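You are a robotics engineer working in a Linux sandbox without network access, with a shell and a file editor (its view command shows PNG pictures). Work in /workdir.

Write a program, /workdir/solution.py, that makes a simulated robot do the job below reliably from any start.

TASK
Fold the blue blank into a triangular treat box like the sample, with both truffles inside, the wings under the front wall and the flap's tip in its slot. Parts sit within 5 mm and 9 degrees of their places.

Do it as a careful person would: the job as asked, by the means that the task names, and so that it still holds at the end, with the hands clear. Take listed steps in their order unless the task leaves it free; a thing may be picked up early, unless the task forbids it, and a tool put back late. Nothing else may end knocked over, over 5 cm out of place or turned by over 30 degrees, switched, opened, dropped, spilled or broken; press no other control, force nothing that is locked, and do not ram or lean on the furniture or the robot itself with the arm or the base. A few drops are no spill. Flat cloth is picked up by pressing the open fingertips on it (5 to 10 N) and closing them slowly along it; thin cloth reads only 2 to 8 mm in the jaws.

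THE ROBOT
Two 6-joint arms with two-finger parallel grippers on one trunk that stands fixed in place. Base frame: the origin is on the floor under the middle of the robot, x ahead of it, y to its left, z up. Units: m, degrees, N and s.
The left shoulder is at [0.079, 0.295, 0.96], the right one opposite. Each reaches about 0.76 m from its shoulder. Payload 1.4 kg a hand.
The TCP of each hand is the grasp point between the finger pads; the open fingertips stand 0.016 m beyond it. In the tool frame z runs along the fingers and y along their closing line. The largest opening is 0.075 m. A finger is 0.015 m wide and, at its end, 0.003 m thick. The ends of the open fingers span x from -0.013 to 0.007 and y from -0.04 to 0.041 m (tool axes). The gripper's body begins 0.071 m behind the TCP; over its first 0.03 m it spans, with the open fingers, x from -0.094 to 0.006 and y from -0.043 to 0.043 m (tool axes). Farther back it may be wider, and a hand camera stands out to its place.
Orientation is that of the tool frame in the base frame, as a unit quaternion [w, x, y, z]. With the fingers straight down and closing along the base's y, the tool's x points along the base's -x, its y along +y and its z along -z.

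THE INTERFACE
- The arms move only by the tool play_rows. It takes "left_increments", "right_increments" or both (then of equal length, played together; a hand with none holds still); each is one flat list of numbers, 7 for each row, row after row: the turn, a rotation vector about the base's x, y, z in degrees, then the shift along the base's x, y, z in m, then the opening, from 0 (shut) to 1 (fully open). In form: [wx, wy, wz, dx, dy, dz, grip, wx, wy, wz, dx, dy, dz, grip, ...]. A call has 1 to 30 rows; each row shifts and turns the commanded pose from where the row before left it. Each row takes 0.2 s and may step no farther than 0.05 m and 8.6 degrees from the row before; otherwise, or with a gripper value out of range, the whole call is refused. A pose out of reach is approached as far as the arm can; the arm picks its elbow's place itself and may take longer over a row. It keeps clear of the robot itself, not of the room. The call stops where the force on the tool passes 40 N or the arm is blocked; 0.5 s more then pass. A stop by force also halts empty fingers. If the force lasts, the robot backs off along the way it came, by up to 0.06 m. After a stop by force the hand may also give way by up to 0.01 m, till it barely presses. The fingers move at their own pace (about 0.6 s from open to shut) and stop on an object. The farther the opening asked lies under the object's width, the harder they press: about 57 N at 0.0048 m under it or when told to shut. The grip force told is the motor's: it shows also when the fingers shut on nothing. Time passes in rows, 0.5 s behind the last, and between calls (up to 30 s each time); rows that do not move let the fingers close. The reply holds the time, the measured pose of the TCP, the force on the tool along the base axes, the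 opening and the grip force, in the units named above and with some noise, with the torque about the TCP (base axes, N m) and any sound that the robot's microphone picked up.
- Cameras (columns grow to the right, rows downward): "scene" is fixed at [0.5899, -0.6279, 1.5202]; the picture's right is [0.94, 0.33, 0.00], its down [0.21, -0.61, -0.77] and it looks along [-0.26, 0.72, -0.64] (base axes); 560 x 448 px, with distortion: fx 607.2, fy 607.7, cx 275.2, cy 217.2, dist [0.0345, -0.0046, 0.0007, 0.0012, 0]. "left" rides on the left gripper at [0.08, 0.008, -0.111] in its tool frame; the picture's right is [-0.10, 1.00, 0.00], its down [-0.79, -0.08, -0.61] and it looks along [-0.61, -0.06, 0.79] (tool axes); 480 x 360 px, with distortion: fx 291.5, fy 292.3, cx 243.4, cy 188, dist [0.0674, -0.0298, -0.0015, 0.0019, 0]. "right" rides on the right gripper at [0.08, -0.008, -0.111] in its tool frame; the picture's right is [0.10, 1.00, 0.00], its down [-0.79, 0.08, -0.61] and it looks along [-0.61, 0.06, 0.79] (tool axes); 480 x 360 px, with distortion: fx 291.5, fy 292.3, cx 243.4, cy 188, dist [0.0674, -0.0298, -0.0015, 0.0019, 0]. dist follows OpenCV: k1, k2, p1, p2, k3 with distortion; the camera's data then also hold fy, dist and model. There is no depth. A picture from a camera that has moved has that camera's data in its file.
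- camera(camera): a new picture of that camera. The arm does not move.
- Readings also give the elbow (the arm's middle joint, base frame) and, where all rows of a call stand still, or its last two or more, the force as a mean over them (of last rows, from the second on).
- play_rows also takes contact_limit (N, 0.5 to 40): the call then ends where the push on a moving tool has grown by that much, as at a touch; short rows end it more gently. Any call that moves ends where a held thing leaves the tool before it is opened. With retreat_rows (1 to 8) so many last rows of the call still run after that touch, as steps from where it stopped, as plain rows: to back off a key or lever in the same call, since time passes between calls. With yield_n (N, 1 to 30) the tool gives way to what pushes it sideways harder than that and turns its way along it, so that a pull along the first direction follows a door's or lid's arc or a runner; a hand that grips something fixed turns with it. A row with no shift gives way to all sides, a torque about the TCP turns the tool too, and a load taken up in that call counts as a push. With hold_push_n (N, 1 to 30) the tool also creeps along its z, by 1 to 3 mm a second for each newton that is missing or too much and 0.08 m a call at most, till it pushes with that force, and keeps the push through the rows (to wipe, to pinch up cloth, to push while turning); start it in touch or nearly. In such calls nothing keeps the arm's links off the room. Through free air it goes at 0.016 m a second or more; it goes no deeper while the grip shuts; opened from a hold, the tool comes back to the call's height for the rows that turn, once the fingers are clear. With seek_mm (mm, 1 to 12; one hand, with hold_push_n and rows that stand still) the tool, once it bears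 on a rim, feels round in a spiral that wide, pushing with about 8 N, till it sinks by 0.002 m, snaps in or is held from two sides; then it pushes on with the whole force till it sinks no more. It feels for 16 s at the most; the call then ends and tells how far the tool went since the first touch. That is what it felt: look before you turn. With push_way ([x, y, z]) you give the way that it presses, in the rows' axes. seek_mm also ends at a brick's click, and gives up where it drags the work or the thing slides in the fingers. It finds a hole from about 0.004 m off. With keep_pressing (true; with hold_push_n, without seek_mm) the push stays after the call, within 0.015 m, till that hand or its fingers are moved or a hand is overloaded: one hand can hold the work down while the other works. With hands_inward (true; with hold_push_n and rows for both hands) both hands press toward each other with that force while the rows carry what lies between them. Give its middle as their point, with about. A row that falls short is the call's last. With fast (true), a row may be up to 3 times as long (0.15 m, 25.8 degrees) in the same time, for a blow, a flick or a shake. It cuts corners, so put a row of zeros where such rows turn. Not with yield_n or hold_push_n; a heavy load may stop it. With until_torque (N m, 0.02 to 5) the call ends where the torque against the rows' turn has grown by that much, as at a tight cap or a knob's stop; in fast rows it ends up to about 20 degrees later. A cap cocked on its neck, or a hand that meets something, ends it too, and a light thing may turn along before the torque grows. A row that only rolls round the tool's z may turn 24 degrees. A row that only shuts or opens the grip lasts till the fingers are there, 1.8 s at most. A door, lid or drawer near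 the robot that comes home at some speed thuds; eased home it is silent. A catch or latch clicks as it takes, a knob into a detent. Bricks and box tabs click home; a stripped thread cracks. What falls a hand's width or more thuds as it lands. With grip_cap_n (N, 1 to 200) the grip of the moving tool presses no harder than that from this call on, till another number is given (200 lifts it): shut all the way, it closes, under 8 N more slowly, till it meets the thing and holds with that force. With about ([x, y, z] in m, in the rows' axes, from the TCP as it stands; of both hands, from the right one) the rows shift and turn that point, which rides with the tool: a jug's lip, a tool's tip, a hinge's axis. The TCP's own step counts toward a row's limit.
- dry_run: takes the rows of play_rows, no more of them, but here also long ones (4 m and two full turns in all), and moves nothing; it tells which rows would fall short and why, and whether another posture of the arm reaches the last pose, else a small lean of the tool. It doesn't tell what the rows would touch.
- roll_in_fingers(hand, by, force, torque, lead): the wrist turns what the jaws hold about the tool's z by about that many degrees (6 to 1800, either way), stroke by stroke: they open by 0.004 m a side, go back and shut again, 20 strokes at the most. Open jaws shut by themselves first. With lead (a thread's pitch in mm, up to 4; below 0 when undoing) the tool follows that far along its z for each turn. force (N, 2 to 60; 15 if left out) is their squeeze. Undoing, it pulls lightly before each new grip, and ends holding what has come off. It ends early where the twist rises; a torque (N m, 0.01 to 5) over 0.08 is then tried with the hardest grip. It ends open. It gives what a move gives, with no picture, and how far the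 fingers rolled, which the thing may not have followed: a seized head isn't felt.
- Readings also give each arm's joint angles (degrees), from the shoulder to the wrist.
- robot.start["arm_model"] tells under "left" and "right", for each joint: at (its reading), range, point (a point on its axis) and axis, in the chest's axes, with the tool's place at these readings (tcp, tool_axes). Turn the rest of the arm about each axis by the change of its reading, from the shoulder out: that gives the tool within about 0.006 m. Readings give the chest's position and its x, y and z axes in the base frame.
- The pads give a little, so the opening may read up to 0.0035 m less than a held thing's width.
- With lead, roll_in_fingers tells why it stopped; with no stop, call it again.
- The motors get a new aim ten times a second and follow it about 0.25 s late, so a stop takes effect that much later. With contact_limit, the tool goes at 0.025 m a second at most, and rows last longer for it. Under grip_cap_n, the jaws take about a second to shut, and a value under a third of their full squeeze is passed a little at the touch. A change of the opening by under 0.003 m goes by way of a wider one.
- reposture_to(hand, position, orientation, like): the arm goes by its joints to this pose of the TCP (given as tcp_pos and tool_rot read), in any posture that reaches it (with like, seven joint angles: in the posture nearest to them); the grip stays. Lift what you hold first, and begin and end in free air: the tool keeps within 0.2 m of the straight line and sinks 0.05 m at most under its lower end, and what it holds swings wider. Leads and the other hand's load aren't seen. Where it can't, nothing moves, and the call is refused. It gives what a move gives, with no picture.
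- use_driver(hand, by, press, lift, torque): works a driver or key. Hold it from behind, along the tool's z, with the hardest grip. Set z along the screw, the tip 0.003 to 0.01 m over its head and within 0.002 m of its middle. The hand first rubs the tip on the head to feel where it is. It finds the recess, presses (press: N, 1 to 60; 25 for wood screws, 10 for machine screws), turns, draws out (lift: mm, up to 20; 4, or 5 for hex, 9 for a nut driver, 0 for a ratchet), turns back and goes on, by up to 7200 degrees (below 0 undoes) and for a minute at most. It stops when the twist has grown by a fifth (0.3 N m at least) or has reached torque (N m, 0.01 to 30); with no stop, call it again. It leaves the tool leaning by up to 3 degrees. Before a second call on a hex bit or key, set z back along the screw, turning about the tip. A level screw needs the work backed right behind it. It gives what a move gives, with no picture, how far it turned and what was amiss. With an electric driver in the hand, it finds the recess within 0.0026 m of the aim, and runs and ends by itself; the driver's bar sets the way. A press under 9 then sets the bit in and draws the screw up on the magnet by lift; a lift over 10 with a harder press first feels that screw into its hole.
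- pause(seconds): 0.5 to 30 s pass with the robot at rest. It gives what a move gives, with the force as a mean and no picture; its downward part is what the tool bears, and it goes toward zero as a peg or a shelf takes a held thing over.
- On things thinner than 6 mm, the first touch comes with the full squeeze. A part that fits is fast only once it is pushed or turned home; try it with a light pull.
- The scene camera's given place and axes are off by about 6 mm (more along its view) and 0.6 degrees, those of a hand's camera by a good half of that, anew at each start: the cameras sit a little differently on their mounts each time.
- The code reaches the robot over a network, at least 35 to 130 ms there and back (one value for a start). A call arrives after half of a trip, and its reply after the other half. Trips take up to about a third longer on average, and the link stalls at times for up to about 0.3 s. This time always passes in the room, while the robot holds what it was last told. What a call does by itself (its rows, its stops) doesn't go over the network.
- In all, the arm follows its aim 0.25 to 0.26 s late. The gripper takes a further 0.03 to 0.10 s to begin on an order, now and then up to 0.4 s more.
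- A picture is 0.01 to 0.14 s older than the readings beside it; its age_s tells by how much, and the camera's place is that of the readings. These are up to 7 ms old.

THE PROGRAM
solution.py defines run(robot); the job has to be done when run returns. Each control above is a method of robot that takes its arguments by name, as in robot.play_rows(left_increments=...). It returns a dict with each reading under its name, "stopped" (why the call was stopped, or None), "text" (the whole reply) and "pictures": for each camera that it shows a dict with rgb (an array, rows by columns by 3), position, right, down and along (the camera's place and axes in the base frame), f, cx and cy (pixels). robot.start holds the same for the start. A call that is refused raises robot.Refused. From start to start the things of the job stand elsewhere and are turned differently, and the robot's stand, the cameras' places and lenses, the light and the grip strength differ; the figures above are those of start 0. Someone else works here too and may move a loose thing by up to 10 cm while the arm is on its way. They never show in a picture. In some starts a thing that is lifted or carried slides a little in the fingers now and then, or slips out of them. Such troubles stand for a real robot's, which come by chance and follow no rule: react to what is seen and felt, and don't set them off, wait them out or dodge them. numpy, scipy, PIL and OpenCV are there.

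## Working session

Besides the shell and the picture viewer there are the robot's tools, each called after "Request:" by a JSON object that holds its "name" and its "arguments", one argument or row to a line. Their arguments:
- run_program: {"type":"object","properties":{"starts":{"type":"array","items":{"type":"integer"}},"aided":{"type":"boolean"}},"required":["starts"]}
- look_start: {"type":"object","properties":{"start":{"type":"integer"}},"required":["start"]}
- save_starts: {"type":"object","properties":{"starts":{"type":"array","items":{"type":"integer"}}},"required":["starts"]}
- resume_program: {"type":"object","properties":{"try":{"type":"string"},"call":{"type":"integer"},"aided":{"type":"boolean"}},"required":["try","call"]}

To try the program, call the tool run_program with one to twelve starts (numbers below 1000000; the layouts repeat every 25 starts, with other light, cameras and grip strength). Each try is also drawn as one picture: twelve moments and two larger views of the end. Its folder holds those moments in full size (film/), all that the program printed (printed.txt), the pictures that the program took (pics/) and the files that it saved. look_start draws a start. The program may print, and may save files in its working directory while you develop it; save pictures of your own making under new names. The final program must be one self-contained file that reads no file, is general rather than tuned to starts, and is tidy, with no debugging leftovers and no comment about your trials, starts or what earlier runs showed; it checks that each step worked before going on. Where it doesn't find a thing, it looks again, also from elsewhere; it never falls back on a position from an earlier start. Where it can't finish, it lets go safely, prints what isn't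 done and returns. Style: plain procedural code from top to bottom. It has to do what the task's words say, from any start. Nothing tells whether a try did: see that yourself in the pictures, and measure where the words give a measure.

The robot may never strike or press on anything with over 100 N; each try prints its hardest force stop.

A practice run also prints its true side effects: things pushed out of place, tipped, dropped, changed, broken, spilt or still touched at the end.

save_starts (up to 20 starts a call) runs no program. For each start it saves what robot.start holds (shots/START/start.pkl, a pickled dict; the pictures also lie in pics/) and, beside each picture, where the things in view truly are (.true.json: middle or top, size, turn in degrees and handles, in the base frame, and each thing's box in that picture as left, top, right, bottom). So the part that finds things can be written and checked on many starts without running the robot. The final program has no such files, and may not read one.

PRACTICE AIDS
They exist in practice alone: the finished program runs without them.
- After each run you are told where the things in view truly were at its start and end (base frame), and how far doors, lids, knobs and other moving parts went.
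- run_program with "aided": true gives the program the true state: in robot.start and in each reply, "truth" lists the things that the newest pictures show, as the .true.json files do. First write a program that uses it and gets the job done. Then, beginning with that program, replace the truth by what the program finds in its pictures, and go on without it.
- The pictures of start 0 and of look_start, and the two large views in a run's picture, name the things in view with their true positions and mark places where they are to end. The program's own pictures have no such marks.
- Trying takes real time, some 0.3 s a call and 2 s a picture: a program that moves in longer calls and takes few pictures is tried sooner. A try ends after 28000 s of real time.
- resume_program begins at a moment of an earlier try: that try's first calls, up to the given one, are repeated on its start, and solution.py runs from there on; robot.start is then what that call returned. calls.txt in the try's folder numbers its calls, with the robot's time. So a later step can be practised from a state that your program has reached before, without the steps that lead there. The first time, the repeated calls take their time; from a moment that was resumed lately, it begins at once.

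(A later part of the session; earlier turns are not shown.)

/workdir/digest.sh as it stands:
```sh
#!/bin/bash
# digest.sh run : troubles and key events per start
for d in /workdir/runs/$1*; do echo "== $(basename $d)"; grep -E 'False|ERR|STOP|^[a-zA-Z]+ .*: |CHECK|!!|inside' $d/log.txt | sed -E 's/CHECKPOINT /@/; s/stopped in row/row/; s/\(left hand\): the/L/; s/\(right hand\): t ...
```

Request:
{"name": "run_program", "arguments": {
  "starts": [126,128,129,130,131,133,134,135,136,137],
  "aided": true
}}

```text
start 126: the program ran to its end; ended at 837 s after 525 calls; force stops 0; side effects: none; picture: runs/096_start126/film.png
truly, at the start (base frame, m): blue box blank middle [0.524, 0.085, 0.751], turned 20.0 degrees; gold truffle middle [0.521, -0.147, 0.764], turned -111.0 degrees; gold truffle middle [0.518, -0.2, 0.764], turned 156.0 degrees; blue box blank left end middle [0.459, 0.062, 0.751], turned to 0.0 degrees (shut 90.0, open 0.0); blue box blank left wing middle [0.456, 0.033, 0.751], turned to 0.0 degrees (shut 90.0, open 0.0); blue box blank back middle [0.5, 0.152, 0.751], turned to 0.0 degrees (shut 120.0, open 0.0); blue box blank flap middle [0.482, 0.202, 0.751], turned to 0.0 degrees (shut 120.0, open 0.0); blue box blank tip middle [0.472, 0.232, 0.751], turned to 0.0 degrees (shut 90.0, open 0.0); blue box blank front middle [0.547, 0.02, 0.751], turned to 0.0 degrees (shut 120.0, open 0.0); blue box blank right end middle [0.589, 0.109, 0.751], turned to 0.0 degrees (shut 90.0, open 0.0); ruler middle [0.52, -0.58, 0.751], turned -10.0 degrees; blue box blank right wing middle [0.611, 0.088, 0.751], turned to 0.0 degrees (shut 90.0, open 0.0); truffle dish middle [0.511, -0.174, 0.754], turned -111.0 degrees
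truly, at the end (base frame, m): blue box blank middle [0.482, 0.076, 0.751], turned -29.0 degrees; finished sample box middle [0.576, 0.419, 0.782], turned -93.0 degrees; ruler middle [0.52, -0.58, 0.751], turned -10.0 degrees; truffle dish middle [0.511, -0.174, 0.754], turned -111.0 degrees; blue box blank left end middle [0.439, 0.1, 0.77], turned to 93.9 degrees (shut 90.0, open 0.0); blue box blank back middle [0.49, 0.09, 0.782], turned to 120.6 degrees (shut 120.0, open 0.0); blue box blank flap middle [0.477, 0.067, 0.798], turned to 120.8 degrees (shut 120.0, open 0.0); blue box blank front middle [0.473, 0.06, 0.78], turned to 120.4 degrees (shut 120.0, open 0.0); blue box blank right end middle [0.525, 0.052, 0.77], turned to 93.4 degrees (shut 90.0, open 0.0); kitchen scale tare button middle [0.704, -0.615, 0.769], slid to -0.0 (shut 0.0, open 0.002)
truly, parts that move: blue box blank left end turns from 90 (shut) to 0 (open) degrees: 0 at the start, 0 to 166.3 on the way, 93.9 at the end; blue box blank left wing turns from 90 (shut) to 0 (open) degrees: 0 at the start, -3.9 to 154.5 on the way, 87.8 at the end; blue box blank back turns from 120 (shut) to 0 (open) degrees: 0 at the start, 0 to 120.6 on the way, 120.6 at the end; blue box blank flap turns from 120 (shut) to 0 (open) degrees: 0 at the start, -5.4 to 120.8 on the way, 120.8 at the end; blue box blank tip turns from 90 (shut) to 0 (open) degrees: 0 at the start, 0 to 172 on the way, 97.9 at the end; blue box blank front turns from 120 (shut) to 0 (open) degrees: 0 at the start, 0 to 120.5 on the way, 120.4 at the end; blue box blank right end turns from 90 (shut) to 0 (open) degrees: 0 at the start, 0 to 167.1 on the way, 93.4 at the end; blue box blank right wing turns from 90 (shut) to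 0 (open) degrees: 0 at the start, -7.4 to 153.9 on the way, 88.1 at the end
The box is shut with both truffles inside.

start 128: the program ran to its end; ended at 852 s after 539 calls; force stops 0; side effects: none; picture: runs/096_start128/film.png
truly, at the start (base frame, m): blue box blank middle [0.49, 0.089, 0.751], turned 5.0 degrees; gold truffle middle [0.424, -0.15, 0.764], turned -84.0 degrees; gold truffle middle [0.43, -0.208, 0.764], turned -84.0 degrees; ruler middle [0.42, -0.58, 0.751], turned -10.0 degrees; finished sample box middle [0.481, 0.365, 0.782], turned -120.0 degrees; kitchen scale tare button middle [0.604, -0.615, 0.769], slid to -0.0 (shut 0.0, open 0.002); blue box blank tip middle [0.476, 0.244, 0.751], turned to 0.0 degrees (shut 90.0, open 0.0); blue box blank flap middle [0.479, 0.213, 0.751], turned to 0.0 degrees (shut 120.0, open 0.0); long blue card offcut middle [0.611, 0.371, 0.75], its own corners [[0.585, 0.423, 0.75], [0.61, 0.332, 0.75], [0.636, 0.356, 0.75], [0.636, 0.356, 0.75]], 100% lying open; kitchen scale middle [0.69, -0.56, 0.759], turned -90.0 degrees; blue box blank back middle [0.484, 0.16, 0.751], turned to 0.0 degrees (shut 120.0, open 0.0); truffle dish middle [0.427, -0.179, 0.754], turned -84.0 degrees
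truly, at the end (base frame, m): blue box blank middle [0.474, 0.095, 0.751], turned -24.0 degrees; finished sample box middle [0.481, 0.365, 0.782], turned -120.0 degrees; ruler middle [0.42, -0.58, 0.751], turned -10.0 degrees; truffle dish middle [0.427, -0.179, 0.754], turned -84.0 degrees; blue box blank left end middle [0.43, 0.116, 0.77], turned to 93.0 degrees (shut 90.0, open 0.0); blue box blank back middle [0.481, 0.111, 0.782], turned to 120.5 degrees (shut 120.0, open 0.0); blue box blank flap middle [0.47, 0.086, 0.798], turned to 120.8 degrees (shut 120.0, open 0.0); blue box blank front middle [0.467, 0.079, 0.78], turned to 120.4 degrees (shut 120.0, open 0.0); kitchen scale tare button middle [0.604, -0.615, 0.769], slid to -0.0 (shut 0.0, open 0.002); blue box blank right end middle [0.519, 0.075, 0.77], turned to 91.3 degrees (shut 90.0, open 0.0); strip of glue dots on the roll middle [0.702, -0.34, 0.763], turned to -0.0 degrees (shut 45.0, open -60.0); kitchen scale middle [0.69, -0.56, 0.759], turned -90.0 degrees
truly, parts that move: kitchen scale tare button slides from 0 (shut) to 2 (open) mm: -0 at the start, -0 to -0 on the way, -0 at the end; blue box blank tip turns from 90 (shut) to 0 (open) degrees: 0 at the start, 0 to 172 on the way, 96.9 at the end; blue box blank flap turns from 120 (shut) to 0 (open) degrees: 0 at the start, -9.9 to 120.9 on the way, 120.8 at the end; blue box blank back turns from 120 (shut) to 0 (open) degrees: 0 at the start, 0 to 120.7 on the way, 120.5 at the end; strip of glue dots on the roll turns from 45 (shut) to -60 (open) degrees: -0 at the start, -0 to -0 on the way, -0 at the end; blue box blank front turns from 120 (shut) to 0 (open) degrees: 0 at the start, 0 to 120.6 on the way, 120.4 at the end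; blue box blank left wing turns from 90 (shut) to 0 (open) degrees: 0 at the start, -6 to 155.6 on the way, 88.3 at the end; blue box blank left end turns from 90 (shut) to 0 (open) degrees: 0 at the start, 0 to 166.8 on the way, 93 at the end
The box is shut with both truffles inside.

start 129: the program ran to its end; ended at 909 s after 558 calls; force stops 0; side effects: none; picture: runs/096_start129/film.png
truly, at the start (base frame, m): blue box blank middle [0.534, 0.086, 0.751], turned 8.0 degrees; gold truffle middle [0.479, -0.157, 0.764], turned 42.0 degrees; gold truffle middle [0.48, -0.214, 0.764], turned -42.0 degrees; ruler middle [0.47, -0.58, 0.751], turned -10.0 degrees; finished sample box middle [0.583, 0.406, 0.782], turned -86.0 degrees; blue box blank tip middle [0.512, 0.24, 0.751], turned to 0.0 degrees (shut 90.0, open 0.0); truffle dish middle [0.468, -0.172, 0.754], turned -85.0 degrees; blue box blank flap middle [0.516, 0.209, 0.751], turned to 0.0 degrees (shut 120.0, open 0.0)
truly, at the end (base frame, m): blue box blank middle [0.484, 0.083, 0.751], turned -33.0 degrees; ruler middle [0.47, -0.58, 0.751], turned -10.0 degrees; finished sample box middle [0.583, 0.406, 0.782], turned -86.0 degrees; truffle dish middle [0.468, -0.172, 0.754], turned -85.0 degrees; blue box blank left end middle [0.443, 0.11, 0.77], turned to 95.1 degrees (shut 90.0, open 0.0); long blue card offcut middle [0.661, 0.371, 0.75], its own corners [[0.635, 0.423, 0.75], [0.66, 0.332, 0.75], [0.686, 0.356, 0.75], [0.686, 0.356, 0.75]], 100% lying open; blue box blank back middle [0.493, 0.097, 0.782], turned to 120.5 degrees (shut 120.0, open 0.0); blue box blank flap middle [0.478, 0.075, 0.798], turned to 120.8 degrees (shut 120.0, open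 0.0); blue box blank front middle [0.474, 0.068, 0.78], turned to 120.4 degrees (shut 120.0, open 0.0); kitchen scale tare button middle [0.654, -0.615, 0.769], slid to -0.0 (shut 0.0, open 0.002); blue box blank right end middle [0.525, 0.056, 0.77], turned to 92.1 degrees (shut 90.0, open 0.0)
truly, parts that move: blue box blank tip turns from 90 (shut) to 0 (open) degrees: 0 at the start, 0 to 172 on the way, 97.8 at the end; blue box blank flap turns from 120 (shut) to 0 (open) degrees: 0 at the start, -4.7 to 120.8 on the way, 120.8 at the end; strip of glue dots on the roll turns from 45 (shut) to -60 (open) degrees: -0 at the start, -0 to -0 on the way, -0 at the end; blue box blank front turns from 120 (shut) to 0 (open) degrees: 0 at the start, 0 to 120.4 on the way, 120.4 at the end; blue box blank left wing turns from 90 (shut) to 0 (open) degrees: 0 at the start, -7.7 to 158.7 on the way, 87.1 at the end; blue box blank left end turns from 90 (shut) to 0 (open) degrees: 0 at the start, 0 to 167.3 on the way, 95.1 at the end; kitchen scale tare button slides from 0 (shut) to 2 (open) mm: -0 at the start, -0 to -0 on the way, -0 at the end; blue box blank back turns from 120 (shut) to 0 (open) degrees: 0 at the start, 0 to 120.6 on the way, 120.5 at the end
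The box is shut with both truffles inside.

start 130: the program ran to its end; ended at 844 s after 525 calls; force stops 0; side effects: none; picture: runs/096_start130/film.png
truly, at the start (base frame, m): blue box blank middle [0.482, 0.144, 0.751], turned 26.0 degrees; gold truffle middle [0.488, -0.099, 0.764], turned -72.0 degrees; gold truffle middle [0.505, -0.145, 0.764], turned 37.0 degrees; blue box blank left end middle [0.42, 0.114, 0.751], turned to 0.0 degrees (shut 90.0, open 0.0); blue box blank left wing middle [0.42, 0.084, 0.751], turned to 0.0 degrees (shut 90.0, open 0.0); blue box blank back middle [0.451, 0.208, 0.751], turned to 0.0 degrees (shut 120.0, open 0.0); blue box blank flap middle [0.427, 0.255, 0.751], turned to 0.0 degrees (shut 120.0, open 0.0); blue box blank tip middle [0.414, 0.283, 0.751], turned to 0.0 degrees (shut 90.0, open 0.0); ruler middle [0.47, -0.53, 0.751], turned -10.0 degrees; blue box blank front middle [0.513, 0.082, 0.751], turned to 0.0 degrees (shut 120.0, open 0.0); blue box blank right end middle [0.544, 0.175, 0.751], turned to 0.0 degrees (shut 90.0, open 0.0); blue box blank right wing middle [0.568, 0.157, 0.751], turned to 0.0 degrees (shut 90.0, open 0.0); truffle dish middle [0.497, -0.127, 0.754], turned -72.0 degrees; finished sample box middle [0.533, 0.46, 0.782], turned -71.0 degrees
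truly, at the end (base frame, m): blue box blank middle [0.464, 0.151, 0.751], turned -27.0 degrees; ruler middle [0.47, -0.53, 0.751], turned -10.0 degrees; blue box blank left end middle [0.42, 0.174, 0.77], turned to 92.3 degrees (shut 90.0, open 0.0); blue box blank back middle [0.471, 0.165, 0.782], turned to 120.5 degrees (shut 120.0, open 0.0); blue box blank flap middle [0.459, 0.142, 0.798], turned to 120.8 degrees (shut 120.0, open 0.0); blue box blank front middle [0.455, 0.135, 0.78], turned to 120.4 degrees (shut 120.0, open 0.0); blue box blank right end middle [0.508, 0.128, 0.77], turned to 91.7 degrees (shut 90.0, open 0.0); truffle dish middle [0.497, -0.127, 0.754], turned -72.0 degrees; kitchen scale tare button middle [0.654, -0.565, 0.769], slid to -0.0 (shut 0.0, open 0.002)
truly, parts that move: blue box blank left end turns from 90 (shut) to 0 (open) degrees: 0 at the start, 0 to 166.9 on the way, 92.3 at the end; blue box blank left wing turns from 90 (shut) to 0 (open) degrees: 0 at the start, -6.3 to 152.2 on the way, 88.7 at the end; blue box blank back turns from 120 (shut) to 0 (open) degrees: 0 at the start, 0 to 120.6 on the way, 120.5 at the end; blue box blank flap turns from 120 (shut) to 0 (open) degrees: 0 at the start, -0.2 to 120.8 on the way, 120.8 at the end; blue box blank tip turns from 90 (shut) to 0 (open) degrees: 0 at the start, 0 to 172 on the way, 97 at the end; blue box blank front turns from 120 (shut) to 0 (open) degrees: 0 at the start, 0 to 120.5 on the way, 120.4 at the end; blue box blank right end turns from 90 (shut) to 0 (open) degrees: 0 at the start, 0 to 166.4 on the way, 91.7 at the end; blue box blank right wing turns from 90 (shut) to 0 (open) degrees: 0 at the start, -4.6 to 156.2 on the way, 89 at the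 end
The box is shut with both truffles inside.

start 131: the program ran to its end; ended at 820 s after 507 calls; force stops 0; side effects: none; picture: runs/096_start131/film.png
truly, at the start (base frame, m): blue box blank middle [0.539, 0.097, 0.751], turned -16.0 degrees; gold truffle middle [0.489, -0.094, 0.764], turned -87.0 degrees; gold truffle middle [0.492, -0.152, 0.764], turned -87.0 degrees; truffle dish middle [0.49, -0.123, 0.754], turned -87.0 degrees; blue box blank front middle [0.52, 0.031, 0.751], turned to 0.0 degrees (shut 120.0, open 0.0); finished sample box middle [0.562, 0.46, 0.782], turned -88.0 degrees; blue box blank left wing middle [0.452, 0.094, 0.751], turned to 0.0 degrees (shut 90.0, open 0.0); blue box blank left end middle [0.472, 0.116, 0.751], turned to 0.0 degrees (shut 90.0, open 0.0); blue box blank right wing middle [0.611, 0.05, 0.751], turned to 0.0 degrees (shut 90.0, open 0.0); ruler middle [0.47, -0.53, 0.751], turned -10.0 degrees; blue box blank right end middle [0.606, 0.079, 0.751], turned to 0.0 degrees (shut 90.0, open 0.0); blue box blank tip middle [0.58, 0.247, 0.751], turned to 0.0 degrees (shut 90.0, open 0.0); blue box blank flap middle [0.572, 0.217, 0.751], turned to 0.0 degrees (shut 120.0, open 0.0); long blue card offcut middle [0.661, 0.421, 0.75], its own corners [[0.635, 0.473, 0.75], [0.66, 0.382, 0.75], [0.686, 0.406, 0.75], [0.686, 0.406, 0.75]], 100% lying open
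truly, at the end (base frame, m): blue box blank middle [0.492, 0.088, 0.751], turned -24.0 degrees; ruler middle [0.47, -0.53, 0.751], turned -10.0 degrees; blue box blank left end middle [0.448, 0.108, 0.77], turned to 92.8 degrees (shut 90.0, open 0.0); long blue card offcut middle [0.661, 0.421, 0.75], its own corners [[0.635, 0.473, 0.75], [0.66, 0.382, 0.75], [0.686, 0.406, 0.75], [0.686, 0.406, 0.75]], 100% lying open; blue box blank back middle [0.499, 0.103, 0.782], turned to 120.5 degrees (shut 120.0, open 0.0); truffle dish middle [0.49, -0.123, 0.754], turned -87.0 degrees; blue box blank flap middle [0.488, 0.079, 0.798], turned to 120.4 degrees (shut 120.0, open 0.0); kitchen scale tare button middle [0.654, -0.565, 0.769], slid to -0.0 (shut 0.0, open 0.002); blue box blank front middle [0.485, 0.071, 0.78], turned to 119.8 degrees (shut 120.0, open 0.0); floral paper triangle middle [0.758, 0.391, 0.75], its own corners [[0.721, 0.405, 0.75], [0.759, 0.351, 0.75], [0.759, 0.351, 0.75], [0.795, 0.417, 0.75]], 100% lying open; kitchen scale middle [0.74, -0.51, 0.759], turned -90.0 degrees
truly, parts that move: blue box blank front turns from 120 (shut) to 0 (open) degrees: 0 at the start, 0 to 120.4 on the way, 119.8 at the end; blue box blank left wing turns from 90 (shut) to 0 (open) degrees: 0 at the start, -3.1 to 139.2 on the way, 87.4 at the end; blue box blank left end turns from 90 (shut) to 0 (open) degrees: 0 at the start, 0 to 166.1 on the way, 92.8 at the end; blue box blank right wing turns from 90 (shut) to 0 (open) degrees: 0 at the start, -1.5 to 154.7 on the way, 88 at the end; blue box blank right end turns from 90 (shut) to 0 (open) degrees: 0 at the start, 0 to 162.6 on the way, 91.6 at the end; blue box blank tip turns from 90 (shut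) to 0 (open) degrees: 0 at the start, 0 to 172 on the way, 96.4 at the end; blue box blank flap turns from 120 (shut) to 0 (open) degrees: 0 at the start, -2.9 to 120.4 on the way, 120.4 at the end; strip of glue dots on the roll turns from 45 (shut) to -60 (open) degrees: -0 at the start, -0 to -0 on the way, -0 at the end
The box is shut with both truffles inside.

start 133: the program ran to its end; ended at 825 s after 491 calls; force stops 0; side effects: none; picture: runs/096_start133/film.png
truly, at the start (base frame, m): blue box blank middle [0.545, 0.135, 0.751], turned 24.0 degrees; gold truffle middle [0.463, -0.103, 0.764], turned -109.0 degrees; gold truffle middle [0.444, -0.158, 0.764], turned -109.0 degrees; finished sample box middle [0.493, 0.429, 0.782], turned -57.0 degrees; ruler middle [0.47, -0.53, 0.751], turned -10.0 degrees; blue box blank tip middle [0.483, 0.278, 0.751], turned to 0.0 degrees (shut 90.0, open 0.0); blue box blank flap middle [0.495, 0.249, 0.751], turned to 0.0 degrees (shut 120.0, open 0.0); blue box blank back middle [0.517, 0.2, 0.751], turned to 0.0 degrees (shut 120.0, open 0.0); long blue card offcut middle [0.661, 0.421, 0.75], its own corners [[0.635, 0.473, 0.75], [0.66, 0.382, 0.75], [0.686, 0.406, 0.75], [0.686, 0.406, 0.75]], 100% lying open
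truly, at the end (base frame, m): blue box blank middle [0.499, 0.127, 0.751], turned -30.0 degrees; finished sample box middle [0.493, 0.429, 0.782], turned -57.0 degrees; ruler middle [0.47, -0.53, 0.751], turned -10.0 degrees; blue box blank left end middle [0.457, 0.151, 0.77], turned to 94.3 degrees (shut 90.0, open 0.0); blue box blank back middle [0.507, 0.141, 0.782], turned to 120.4 degrees (shut 120.0, open 0.0); blue box blank flap middle [0.494, 0.118, 0.798], turned to 120.4 degrees (shut 120.0, open 0.0); blue box blank front middle [0.49, 0.111, 0.78], turned to 119.9 degrees (shut 120.0, open 0.0); truffle dish middle [0.454, -0.13, 0.754], turned -109.0 degrees; blue box blank right end middle [0.541, 0.103, 0.77], turned to 93.3 degrees (shut 90.0, open 0.0); kitchen scale tare button middle [0.654, -0.565, 0.769], slid to -0.0 (shut 0.0, open 0.002)
truly, parts that move: blue box blank tip turns from 90 (shut) to 0 (open) degrees: 0 at the start, 0 to 172 on the way, 89.8 at the end; blue box blank flap turns from 120 (shut) to 0 (open) degrees: 0 at the start, -0.4 to 120.5 on the way, 120.4 at the end; blue box blank back turns from 120 (shut) to 0 (open) degrees: 0 at the start, 0 to 120.6 on the way, 120.4 at the end; strip of glue dots on the roll turns from 45 (shut) to -60 (open) degrees: -0 at the start, -0 to -0 on the way, -0 at the end; kitchen scale tare button slides from 0 (shut) to 2 (open) mm: -0 at the start, -0 to -0 on the way, -0 at the end; blue box blank left wing turns from 90 (shut) to 0 (open) degrees: 0 at the start, -2.2 to 149.9 on the way, 86.7 at the end; blue box blank left end turns from 90 (shut) to 0 (open) degrees: 0 at the start, 0 to 166 on the way, 94.3 at the end; blue box blank right end turns from 90 (shut) to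 0 (open) degrees: 0 at the start, 0 to 166.4 on the way, 93.3 at the end
The box is shut with both truffles inside.

start 134: the program ran to its end; ended at 946 s after 589 calls; force stops 0; side effects: none; picture: runs/096_start134/film.png
truly, at the start (base frame, m): blue box blank middle [0.522, 0.007, 0.751], turned 32.0 degrees; gold truffle middle [0.514, -0.209, 0.764], turned -79.0 degrees; gold truffle middle [0.53, -0.276, 0.764], turned -43.0 degrees; truffle dish middle [0.52, -0.238, 0.754], turned -79.0 degrees; blue box blank left wing middle [0.466, -0.058, 0.751], turned to 0.0 degrees (shut 90.0, open 0.0); finished sample box middle [0.545, 0.324, 0.782], turned -102.0 degrees; blue box blank left end middle [0.463, -0.029, 0.751], turned to 0.0 degrees (shut 90.0, open 0.0); blue box blank front middle [0.559, -0.051, 0.751], turned to 0.0 degrees (shut 120.0, open 0.0); blue box blank tip middle [0.44, 0.139, 0.751], turned to 0.0 degrees (shut 90.0, open 0.0); blue box blank flap middle [0.457, 0.113, 0.751], turned to 0.0 degrees (shut 120.0, open 0.0); blue box blank back middle [0.485, 0.068, 0.751], turned to 0.0 degrees (shut 120.0, open 0.0); blue box blank right end middle [0.581, 0.044, 0.751], turned to 0.0 degrees (shut 90.0, open 0.0); blue box blank right wing middle [0.606, 0.029, 0.751], turned to 0.0 degrees (shut 90.0, open 0.0)
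truly, at the end (base frame, m): blue box blank middle [0.478, 0.016, 0.751], turned -33.0 degrees; finished sample box middle [0.545, 0.324, 0.782], turned -102.0 degrees; truffle dish middle [0.52, -0.238, 0.754], turned -79.0 degrees; ruler middle [0.52, -0.63, 0.751], turned -10.0 degrees; blue box blank left end middle [0.437, 0.043, 0.77], turned to 92.5 degrees (shut 90.0, open 0.0); long blue card offcut middle [0.711, 0.321, 0.75], its own corners [[0.685, 0.373, 0.75], [0.71, 0.282, 0.75], [0.736, 0.306, 0.75], [0.736, 0.306, 0.75]], 100% lying open; blue box blank back middle [0.487, 0.03, 0.782], turned to 120.5 degrees (shut 120.0, open 0.0)
truly, parts that move: blue box blank left wing turns from 90 (shut) to 0 (open) degrees: 0 at the start, -8.9 to 155.3 on the way, 87.5 at the end; blue box blank left end turns from 90 (shut) to 0 (open) degrees: 0 at the start, 0 to 167.4 on the way, 92.5 at the end; blue box blank front turns from 120 (shut) to 0 (open) degrees: 0 at the start, 0 to 120.4 on the way, 119.7 at the end; blue box blank tip turns from 90 (shut) to 0 (open) degrees: 0 at the start, 0 to 172 on the way, 97.4 at the end; blue box blank flap turns from 120 (shut) to 0 (open) degrees: 0 at the start, -5.9 to 117.9 on the way, 117.9 at the end; blue box blank back turns from 120 (shut) to 0 (open) degrees: 0 at the start, 0 to 120.6 on the way, 120.5 at the end; blue box blank right end turns from 90 (shut) to 0 (open) degrees: 0 at the start, -0.2 to 167.3 on the way, 92 at the end; blue box blank right wing turns from 90 (shut) to 0 (open) degrees: 0 at the start, -8 to 154.7 on the way, 87.8 at the end
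The box is shut with both truffles inside.

start 135: the program ran to its end; ended at 889 s after 546 calls; force stops 0; side effects: none; picture: runs/096_start135/film.png
truly, at the start (base frame, m): blue box blank middle [0.473, 0.157, 0.751], turned 18.0 degrees; gold truffle middle [0.514, -0.052, 0.764], turned -90.0 degrees; gold truffle middle [0.505, -0.096, 0.764], turned 93.0 degrees; blue box blank left end middle [0.407, 0.136, 0.751], turned to 0.0 degrees (shut 90.0, open 0.0); blue box blank left wing middle [0.403, 0.106, 0.751], turned to 0.0 degrees (shut 90.0, open 0.0); ruler middle [0.47, -0.48, 0.751], turned -10.0 degrees; blue box blank back middle [0.451, 0.225, 0.751], turned to 0.0 degrees (shut 120.0, open 0.0); blue box blank flap middle [0.434, 0.275, 0.751], turned to 0.0 degrees (shut 120.0, open 0.0); blue box blank tip middle [0.424, 0.305, 0.751], turned to 0.0 degrees (shut 90.0, open 0.0); blue box blank front middle [0.495, 0.091, 0.751], turned to 0.0 degrees (shut 120.0, open 0.0); blue box blank right end middle [0.539, 0.179, 0.751], turned to 0.0 degrees (shut 90.0, open 0.0); blue box blank right wing middle [0.559, 0.158, 0.751], turned to 0.0 degrees (shut 90.0, open 0.0); truffle dish middle [0.513, -0.081, 0.754], turned -90.0 degrees; kitchen scale tare button middle [0.654, -0.515, 0.769], slid to -0.0 (shut 0.0, open 0.002)
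truly, at the end (base frame, m): blue box blank middle [0.446, 0.16, 0.751], turned -25.0 degrees; ruler middle [0.47, -0.48, 0.751], turned -10.0 degrees; blue box blank left end middle [0.402, 0.181, 0.77], turned to 92.9 degrees (shut 90.0, open 0.0); blue box blank back middle [0.453, 0.175, 0.782], turned to 120.5 degrees (shut 120.0, open 0.0); blue box blank flap middle [0.442, 0.151, 0.798], turned to 120.8 degrees (shut 120.0, open 0.0); blue box blank front middle [0.438, 0.143, 0.78], turned to 120.4 degrees (shut 120.0, open 0.0); kitchen scale tare button middle [0.654, -0.515, 0.769], slid to -0.0 (shut 0.0, open 0.002); long blue card offcut middle [0.661, 0.471, 0.75], its own corners [[0.635, 0.523, 0.75], [0.66, 0.432, 0.75], [0.686, 0.456, 0.75], [0.686, 0.456, 0.75]], 100% lying open; truffle dish middle [0.513, -0.081, 0.754], turned -90.0 degrees; kitchen scale middle [0.74, -0.46, 0.759], turned -90.0 degrees
truly, parts that move: blue box blank left end turns from 90 (shut) to 0 (open) degrees: 0 at the start, 0 to 167.3 on the way, 92.9 at the end; blue box blank left wing turns from 90 (shut) to 0 (open) degrees: 0 at the start, -8 to 154.8 on the way, 88.3 at the end; blue box blank back turns from 120 (shut) to 0 (open) degrees: 0 at the start, 0 to 120.6 on the way, 120.5 at the end; blue box blank flap turns from 120 (shut) to 0 (open) degrees: 0 at the start, -7.3 to 120.8 on the way, 120.8 at the end; blue box blank tip turns from 90 (shut) to 0 (open) degrees: 0 at the start, 0 to 172 on the way, 97.1 at the end; blue box blank front turns from 120 (shut) to 0 (open) degrees: 0 at the start, 0 to 120.4 on the way, 120.4 at the end; blue box blank right end turns from 90 (shut) to 0 (open) degrees: 0 at the start, 0 to 166.5 on the way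, 92.3 at the end; blue box blank right wing turns from 90 (shut) to 0 (open) degrees: 0 at the start, -4.4 to 152.3 on the way, 88.6 at the end
The box is shut with both truffles inside.

start 136: the program ran to its end; ended at 826 s after 531 calls; force stops 0; side effects: none; picture: runs/096_start136/film.png
truly, at the start (base frame, m): blue box blank middle [0.51, 0.149, 0.751], turned 18.0 degrees; gold truffle middle [0.486, -0.022, 0.764], turned -22.0 degrees; gold truffle middle [0.437, -0.085, 0.764], turned -115.0 degrees; ruler middle [0.47, -0.48, 0.751], turned -10.0 degrees; finished sample box middle [0.523, 0.482, 0.782], turned -105.0 degrees; blue box blank tip middle [0.462, 0.297, 0.751], turned to 0.0 degrees (shut 90.0, open 0.0); blue box blank flap middle [0.472, 0.267, 0.751], turned to 0.0 degrees (shut 120.0, open 0.0); long blue card offcut middle [0.661, 0.471, 0.75], its own corners [[0.635, 0.523, 0.75], [0.66, 0.432, 0.75], [0.686, 0.456, 0.75], [0.686, 0.456, 0.75]], 100% lying open; kitchen scale tare button middle [0.654, -0.515, 0.769], slid to -0.0 (shut 0.0, open 0.002); blue box blank back middle [0.488, 0.217, 0.751], turned to 0.0 degrees (shut 120.0, open 0.0)
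truly, at the end (base frame, m): blue box blank middle [0.482, 0.159, 0.751], turned -17.0 degrees; ruler middle [0.47, -0.48, 0.751], turned -10.0 degrees; blue box blank left end middle [0.435, 0.173, 0.77], turned to 92.7 degrees (shut 90.0, open 0.0); blue box blank back middle [0.487, 0.175, 0.782], turned to 120.4 degrees (shut 120.0, open 0.0); blue box blank flap middle [0.479, 0.149, 0.798], turned to 120.8 degrees (shut 120.0, open 0.0); blue box blank front middle [0.477, 0.142, 0.78], turned to 120.4 degrees (shut 120.0, open 0.0); kitchen scale tare button middle [0.654, -0.515, 0.769], slid to -0.0 (shut 0.0, open 0.002); truffle dish middle [0.45, -0.059, 0.754], turned -115.0 degrees; kitchen scale middle [0.74, -0.46, 0.759], turned -90.0 degrees
truly, parts that move: blue box blank tip turns from 90 (shut) to 0 (open) degrees: 0 at the start, 0 to 172 on the way, 93.1 at the end; blue box blank flap turns from 120 (shut) to 0 (open) degrees: 0 at the start, 0 to 120.8 on the way, 120.8 at the end; kitchen scale tare button slides from 0 (shut) to 2 (open) mm: -0 at the start, -0 to -0 on the way, -0 at the end; blue box blank back turns from 120 (shut) to 0 (open) degrees: 0 at the start, 0 to 120.6 on the way, 120.4 at the end; strip of glue dots on the roll turns from 45 (shut) to -60 (open) degrees: -0 at the start, -0 to -0 on the way, -0 at the end; blue box blank left end turns from 90 (shut) to 0 (open) degrees: 0 at the start, 0 to 167.4 on the way, 92.7 at the end; blue box blank right end turns from 90 (shut) to 0 (open) degrees: 0 at the start, 0 to 166.2 on the way, 90.1 at the end; blue box blank left wing turns from 90 (shut) to 0 (open) degrees: 0 at the start, -9.1 to 153.9 on the way, 88.4 at the end
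The box is shut with both truffles inside.

start 137: the program ran to its end; ended at 1132 s after 671 calls; force stops 0; side effects: none; picture: runs/096_start137/film.png
truly, at the start (base frame, m): blue box blank middle [0.557, 0.214, 0.751], turned 14.0 degrees; gold truffle middle [0.557, -0.045, 0.764], turned -100.0 degrees; gold truffle middle [0.53, -0.094, 0.764], turned -56.0 degrees; ruler middle [0.52, -0.48, 0.751], turned -10.0 degrees; blue box blank tip middle [0.52, 0.365, 0.751], turned to 0.0 degrees (shut 90.0, open 0.0); blue box blank flap middle [0.528, 0.335, 0.751], turned to 0.0 degrees (shut 120.0, open 0.0); finished sample box middle [0.6, 0.492, 0.782], turned -80.0 degrees; blue box blank back middle [0.54, 0.283, 0.751], turned to 0.0 degrees (shut 120.0, open 0.0); blue box blank left end middle [0.49, 0.198, 0.751], turned to 0.0 degrees (shut 90.0, open 0.0)
truly, at the end (base frame, m): blue box blank middle [0.476, 0.184, 0.751], turned -27.0 degrees; ruler middle [0.52, -0.48, 0.751], turned -10.0 degrees; blue box blank left end middle [0.433, 0.206, 0.77], turned to 94.0 degrees (shut 90.0, open 0.0); blue box blank back middle [0.484, 0.199, 0.782], turned to 120.6 degrees (shut 120.0, open 0.0); blue box blank flap middle [0.472, 0.175, 0.798], turned to 120.8 degrees (shut 120.0, open 0.0); blue box blank front middle [0.468, 0.168, 0.78], turned to 120.4 degrees (shut 120.0, open 0.0); finished sample box middle [0.6, 0.492, 0.782], turned -80.0 degrees; blue box blank right end middle [0.52, 0.162, 0.77], turned to 93.6 degrees (shut 90.0, open 0.0); truffle dish middle [0.553, -0.073, 0.754], turned -100.0 degrees
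truly, parts that move: blue box blank tip turns from 90 (shut) to 0 (open) degrees: 0 at the start, 0 to 172 on the way, 98.3 at the end; blue box blank flap turns from 120 (shut) to 0 (open) degrees: 0 at the start, -9.7 to 120.9 on the way, 120.8 at the end; blue box blank back turns from 120 (shut) to 0 (open) degrees: 0 at the start, 0 to 120.6 on the way, 120.6 at the end; blue box blank left end turns from 90 (shut) to 0 (open) degrees: 0 at the start, 0 to 165.9 on the way, 94 at the end; strip of glue dots on the roll turns from 45 (shut) to -60 (open) degrees: -0 at the start, -0 to -0 on the way, -0 at the end; blue box blank left wing turns from 90 (shut) to 0 (open) degrees: 0 at the start, -2.2 to 155.9 on the way, 87.7 at the end; blue box blank right end turns from 90 (shut) to 0 (open) degrees: 0 at the start, 0 to 167.3 on the way, 93.6 at the end; blue box blank front turns from 120 (shut) to 0 (open) degrees: 0 at the start, 0 to 120.6 on the way, 120.4 at the end
The box is shut with both truffles inside.
```

```bash
cd /workdir; cat > sum.sh <<'E'
#!/bin/bash
./digest.sh $1 | grep -v '^L[lr] ' | grep -v -E '^ inside|heard: click|^The box is shut|^@' | sed -E 's/ @.*//'; for d in runs/$1_*; do echo "$(basename $d) F$(grep -c False $d/log.txt) W$(grep -c 'around 1[45][0-9] [0-9]' $d/log.txt) P$(grep -c holds $d/log.txt) C$(grep -c 'click' $d/log.txt) $(grep CHECKP $d/log.txt | awk '{printf "%s ", $3}') $(grep '^   inside' $d/log.txt | tail -1 | sed 's/array//g; s/ //g')"; done
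E
chmod +x sum.sh; ./sum.sh 096
```

```text
== 096_start126
folding the left wing: the fingers did not get around the left end
== 096_start128
== 096_start129
 STOP 110 row 7 L held thing left the tool 0.0483 0.0 
folding the ends: row 7 L held thing left the tool  
== 096_start130
 STOP 69 row 7 L held thing left the tool 0.0496 0.0 
folding the ends: row 7 L held thing left the tool 
== 096_start131
== 096_start133
 STOP 39 row 3 L held thing left the tool 0.0537 0.1 
folding the ends: row 3 L held thing left the tool 
== 096_start134
== 096_start135

== 096_start136
putting the truffles in: the truffle is not where it was 
 STOP 488 row 4 L held thing left the tool 0.0308 3.4 
== 096_start137
folding the ends: the fingers missed the right end
raising the back: the back is out of reach
putting the truffles in: the truffle is not in the fingers 
putting the truffles in: the truffle is not in the fingers 
096_start126 F0 W2 P0 C1 18 177 253 285 356 374 406 472  inside[([8.9,-2.1,11.5]),([-11.4,-3.9,11.5])]0
096_start128 F1 W3 P0 C1 18 192 272 306 375 393 420 487  inside[([19.4,-0.9,11.5]),([-8.3,5.9,11.5])]0
096_start129 F0 W3 P0 C1 18 217 315 349 390 408 440 500  inside[([10.6,-2.2,11.5]),([-11.2,3.4,11.5])]0
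096_start130 F0 W3 P0 C1 18 164 267 298 341 359 404 470  inside[([16.7,-0.8,11.5]),([-9.1,-0.6,11.5])]0
096_start131 F0 W2 P0 C1 20 200 267 298 338 356 387 451  inside[([8.5,-3.7,11.5]),([-9.5,6.9,11.5])]0
096_start133 F0 W2 P0 C1 18 168 231 264 329 344 376 442  inside[([10.6,1.6,11.5]),([-7.,7.7,11.5])]0
096_start134 F0 W2 P0 C1 18 214 276 309 378 443 472 537  inside[([-2.3,-5.9,11.5]),([21.7,-12.5,11.5])]0
096_start135 F6 W2 P0 C1 32 210 271 304 373 391 435 494  inside[([16.,7.4,11.5]),([-14.,1.9,11.5])]0
096_start136 F0 W2 P1 C1 18 152 216 250 316 334 366 445  inside[([11.1,-0.2,11.5]),([-10.7,-1.4,11.5])]0
096_start137 F0 W2 P0 C1 18 229 295 348 432 450 496 616  inside[([16.6,0.8,11.5]),([-13.8,3.1,11.5])]0
```

```bash
cd /workdir; echo 135; sed -n '1,/CHECKPOINT found/p' runs/096_start135/log.txt | cut -c1-130; echo 136; sed -n '/CHECKPOINT filled/,$p' runs/096_start136/log.txt | grep -v pushed | cut -c1-140; echo 137;  sed -n '/CHECKPOINT wings/,/CHECKPOINT raised/p' runs/096_start137/log.txt | cut -c1-130;  sed -n '/CHECKPOINT back/,/CHECKPOINT filled/p' runs/096_start137/log.txt | sed 's/array//g; s/  */ /g' | cut -c1-170
```

```text
135
Ll 14 False   j [0. 0. 0.] [535 -36  52] T 473 157 18  
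Ll 16 False 25/100 b46.1 x2 j [0. 0. 0.] [535 -36  52] T 473 157 18  
Ll 18 False   j [0. 0. 0.] [535 -36  52] T 473 157 18  
Ll 20 False 4/130 b50.2 x2 j [0. 0. 0.] [535 -36  52] T 473 157 18  
Ll 22 False   j [0. 0. 0.] [535 -36  52] T 473 157 18  
Ll 26 False   j [0. 0. 0.] [511 -15  52] T 473 157 18  
Ll 28 True 87/87 b38.9  j [ -44.5 -228.     0.5] [491 153  16] T 473 157 18  
Ll 30 True 144/145 b9.4  j [ 6.6 -4.2  0.2] [484 155  18] T 473 157 18  
Ll 32 True 137/137 b2.8  j [-1.4 -1.8 -0.9] [483 156  18] T 473 157 18  
CHECKPOINT found 32
136
CHECKPOINT filled 445
Ll 448 True 198/198 b4.8  j [-0.9  0.3  1.1] [462 145 -17] T 473 146 -17  
Lr 451 True 194/195 b1.0  j [-0.5  1.5  0.9] [462 145 -17] T 473 146 -17  
Lr 455 True 138/158 b1.5 x2 j [-0.5  0.9 -0.4] [462 144 -17] T 473 146 -17  
Ll 458 True 100/102 b1.7  j [-1.6  1.6 -0.3] [462 144 -17] T 473 146 -17  
  before 469 w 0.0 f 46.2 F [-7.2  0.1 -0.1] tip [90.4  2.9 72.8] T 473 146 -17 
  spread 481 w 57.8 f 0.1 F [7.6 4.3 0.8] tip [-39.1  -1.3  60.5] T 475 149 -17 flap=25
  flap 483 w 32.7 f 0.0 F [8.7 3.7 0.7] tip [-31.4  -2.   47. ] T 477 151 -17 front=118 flap=98 Rwing=88 Lwing=87
  home 485 w 29.5 f 0.0 F [8.4 3.3 2.1] tip [-23.5  -3.8  45.4] T 480 157 -18 flap=112
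  home 487 w 26.3 f 0.0 F [2.3 3.9 5.5] tip [-24.   -3.6  43.8] T 480 157 -18 flap=115
   STOP 488 stopped in row 4 (left hand): the held thing left the tool; the comman 0.0308 3.4
   !! 488 heard: click
  home 489 w 30.8 f 3.4 F [1.2 0.3 0.3] tip [-19.4  -4.9  40.8] T 481 160 -17 front=120 flap=121 Rwing=90 Lwing=89
  home 490 w 30.8 f 3.4 F [1.2 0.3 0.3] tip [-19.4  -4.9  40.8] T 481 160 -17 
  home 491 w 30.8 f 3.4 F [1.2 0.3 0.3] tip [-19.4  -4.9  40.8] T 481 160 -17 
Ll 497 True 45/46 b1.8  j [ -3.1 -15.9  -1.4] [469 157 -17] T 481 159 -17  
Lr 500 True 25/31 b3.9 x2 j [-1.7  0.2  0.1] [470 156 -17] T 481 159 -17  ERR Rend-12
   holds {'left': (22, 0, -1), 'right': (12, 55, 1)}
Lr 504 True 18/18 b2.7  j [-2.9 -0.2  0.6] [470 156 -17] T 481 159 -17  
  beside 510 w 0.0 f 11.6 F [-6.6 -4.2  0.1] tip [27.6 -1.4 36.5] T 481 159 -17 
Ll 512 True 50/50 b2.0  j [ 1.   3.1 -0.1] [470 155 -17] T 481 159 -17  
  beside 517 w 0.0 f 46.0 F [ 3.5 -1.1 -2.3] tip [16.5 -0.2 35.5] T 481 159 -17 
  pressed [ 0.  -0.7 36.3] 519 w 0.0 f 11.7 F [11.1  6.1 -2.2] tip [ 4.7  0.  34.6] T 482 159 -17 
  pressed [-0.9  0.1 37.3] 521 w 0.0 f 11.2 F [ 9.6  5.5 -2. ] tip [ 1.  -0.8 34.2] T 482 159 -17 
Ll 525 True 71/71 b2.0  j [-1.2 -2.3 -0. ] [473 157 -17] T 482 159 -17  ERR Lend-18
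Lr 528 True 25/25 b4.5  j [2.9 1.3 0.7] [471 157 -17] T 482 159 -17  
The box is shut with both truffles inside.
137
CHECKPOINT wings 295
Ll 297 True 101/103 b1.1  j [-1.2 -2.1  1. ] [494 206  16] T 489 199 16  
  around 303 w 24.0 f 0.1 F [-1.1  1.7 -2.2] tip [-6.1 11.1 30.1] T 489 199 16 
  pinched 305 w 0.4 f 57.4 F [ 0.4 -0.2 -0.7] tip [-3.8 11.2 30.8] T 486 198 16 
Ll 309 True 24/27 b2.0 x2 j [6.3 9.3 0.4] [471 195 -33] T 463 190 -36  
Ll 311 True 159/160 b4.7  j [3.3 1.3 0.6] [471 196 -36] T 460 192 -38  
raising the back: the back is out of reach
Ll 314 True 159/160 b0.8  j [ 1.  -0.4 -0.4] [469 197 -37] T 460 192 -38  
Ll 316 True 123/123 b1.7  j [ 1.2 -1.5 -0.4] [468 198 -37] T 460 192 -38  
  around 322 w 23.8 f 0.1 F [ 2.  -0.4  0.7] tip [ 0.3 -8.7 30.5] T 460 192 -38 
  pinched 324 w 0.4 f 57.0 F [ 0.  -0.4  0.4] tip [ 0.7 -9.5 30.7] T 458 193 -38 
Ll 328 True 134/134 b1.1  j [ 1.5 -0.3 -1.3] [479 193 -26] T 471 190 -27  
Ll 330 True 163/164 b1.9  j [-0.6 -0.9  0.7] [478 194 -26] T 471 190 -27  
Ll 332 True 126/127 b1.5  j [ 0.7 -2.5 -0. ] [478 194 -27] T 471 190 -27  
  around 338 w 24.0 f 0.1 F [ 3.1 -0.2 -2.1] tip [ -1.6 -11.6  30.9] T 471 190 -27 
  pinched 340 w 0.4 f 53.7 F [ 6.5 -1.  -0.4] tip [ -3.1 -11.5  32. ] T 473 190 -27 t1 
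  tipped (54, 16, 12, -1) 342 w 0.4 f 53.5 F [-8.6 -2.2  1.8] tip [-59.5  36.1  41.2] T 474 210 -11 t53 back=53 flap=2 tip=2 Lend=
Ll 346 True 109/110 b0.8  j [-1.1  3.  -0.3] [478 191 -11] T 473 188 -11 back=24 
Ll 348 True 145/145 b1.8  j [-0.8  0.2  1.1] [479 191 -11] T 473 188 -11  
CHECKPOINT raised 348
CHECKPOINT back 496
 into ((-10, -2), (40, 12, 75)) -3.6048808354289577
 truffle [549.7 -59.4 764. ] [([548. , -62.5, 764. ])] (25, 0, 0) 4 [([557., -45., 764.]), ([530., -94., 764.])]
 truffle [548. -62.5 764. ] [([546.9, -60.9, 764. ])] (25, 0, 0) 4 [([557., -45., 764.]), ([530., -94., 764.])]
 around 512 w 39.0 f 0.1 F [ 5.4 2.4 -1.5] tip [ 177.4 -171.3 11.1] T 473 181 -28 
 gripped 514 w 0.0 f 27.5 F [ 5.4 2.8 -2.8] tip [ 178.7 -168.7 15.1] T 473 181 -28 
putting the truffles in: the truffle is not in the fingers
Lr 520 True 134/143 b3.5 j [-1. 5.1 -0.3] [475 170 -29] T 473 181 -28 
 inside [] 0
 into ((-10, -8), (36, 12, 75)) -2.1686014014665034
 truffle [557.3 -58.6 764. ] [([558. , -57.4, 764. ])] (25, 0, 0) 4 [([567., -42., 764.]), ([530., -94., 764.])]
 truffle [558. -57.4 764. ] [([557.7, -55.6, 764. ])] (25, 0, 0) 4 [([567., -42., 764.]), ([530., -94., 764.])]
 felt 531 w 38.8 f 0.1 F [1.2 0. 2.3] tip [ 186.7 -148.3 12.7] 
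 truffle [557.7 -55.6 764. ] [([549.1, -61.8, 771.7])] (25, 0, 0) 11.69492708888015 [([567., -42., 764.]), ([530., -94., 764.])]
 around 543 w 38.8 f 0.1 F [-3.2 -1.7 -0.2] tip [ 176.5 -164.5 16.8] T 473 181 -28 
 gripped 545 w 0.0 f 15.3 F [-5.9 -2.6 0. ] tip [ 176.9 -164.4 16.9] T 473 181 -28 
putting the truffles in: the truffle is not in the fingers
Lr 551 True 166/173 b2.0 j [-1.1 -0.4 0.9] [477 171 -30] T 473 181 -28 
 inside [] 0
 into ((-10, -8), (36, 12, 75)) -2.3993760312216637
 truffle [ 526.3 -104.3 764. ] [([ 524.7, -108.4, 764. ])] (17, 0, 0) 4 [([567., -42., 764.]), ([530., -94., 764.])]
 truffle [ 524.7 -108.4 764. ] [([ 524.3, -107.9, 764. ])] (17, 0, 0) 4 [([567., -42., 764.]), ([530., -94., 764.])]
 around 566 w 38.8 f 0.0 F [-6.4 -3.5 0.1] tip [ 178. -219.5 7.2] T 473 181 -28 
 gripped 568 w 24.4 f 3.5 F [-5.4 -2.2 -0.4] tip [ 178.7 -219.8 7.6] T 473 181 -28 
Lr 571 True 147/159 b2.7 j [ 4.3 -3.2 0.8] [478 176 -29] T 473 181 -28 
 over 574 w 24.4 f 3.7 F [ 0.3 -0.9 2.3] tip [-7.3 -5.6 32.1] T 473 181 -28 
 down 576 w 24.4 f 4.0 F [ 1.3 -0.2 1.8] tip [-13.8 -5.2 16.4] T 473 181 -28 
 released 578 w 32.4 f 0.1 F [2.1 0. 2.6] tip [-13.9 -5.6 14.5] T 473 181 -28 
Lr 581 True 163/173 b1.5 j [-2. 0.5 -1.7] [479 174 -29] T 473 181 -28 
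 inside [([-12.6, 2.8, 11.5])] 0
 into ((15, -8), (40, 0, -105)) -5.675679627652568
 truffle [560.5 -56.2 764. ] [([562.4, -58.2, 764. ])] (25, 0, 0) 4 [([567., -42., 764.]), ([465., 192., 761.])]
 truffle [562.4 -58.2 764. ] [([561.8, -59.2, 764. ])] (25, 0, 0) 4 [([567., -42., 764.]), ([465., 192., 761.])]
 felt 592 w 39.0 f 0.0 F [-0.3 0.3 2.5] tip [ 187.7 -160.5 2.6] 
 truffle [561.8 -59.2 764. ] [([563.6, -58.3, 761.7])] (25, 0, 0) 1.6752727528839841 [([567., -42., 764.]), ([465., 192., 761.])]
 around 599 w 39.0 f 0.0 F [ 0.7 -0.3 1.9] tip [ 186.4 -161.2 5.2] T 473 181 -28 
 gripped 601 w 24.4 f 6.2 F [-0.1 0.5 3.4] tip [ 186. -161.5 4.7] T 473 181 -28 
Lr 605 True 116/125 b2.1 j [-0.4 0.8 -0.7] [477 172 -29] T 473 181 -28 
 over 609 w 24.4 f 6.1 F [ 1.4 1.4 -1.8] tip [ 9.5 -4.5 32.6] T 473 181 -28 
 down 611 w 24.4 f 5.3 F [-5.5 -6.2 2.4] tip [19.5 -5.9 13.7] T 472 181 -28 Lwing=77
 released 613 w 32.2 f 0.1 F [-6.4 -6.8 2.3] tip [19.8 -5.6 13.8] T 472 181 -28 
Lr 616 True 169/177 b1.9 j [-0.4 1. 1.3] [479 172 -29] T 472 181 -28 
 inside [([16.6, 0.8, 11.5]), ([-13.8, 3.1, 11.5])] 0
CHECKPOINT filled 616
```

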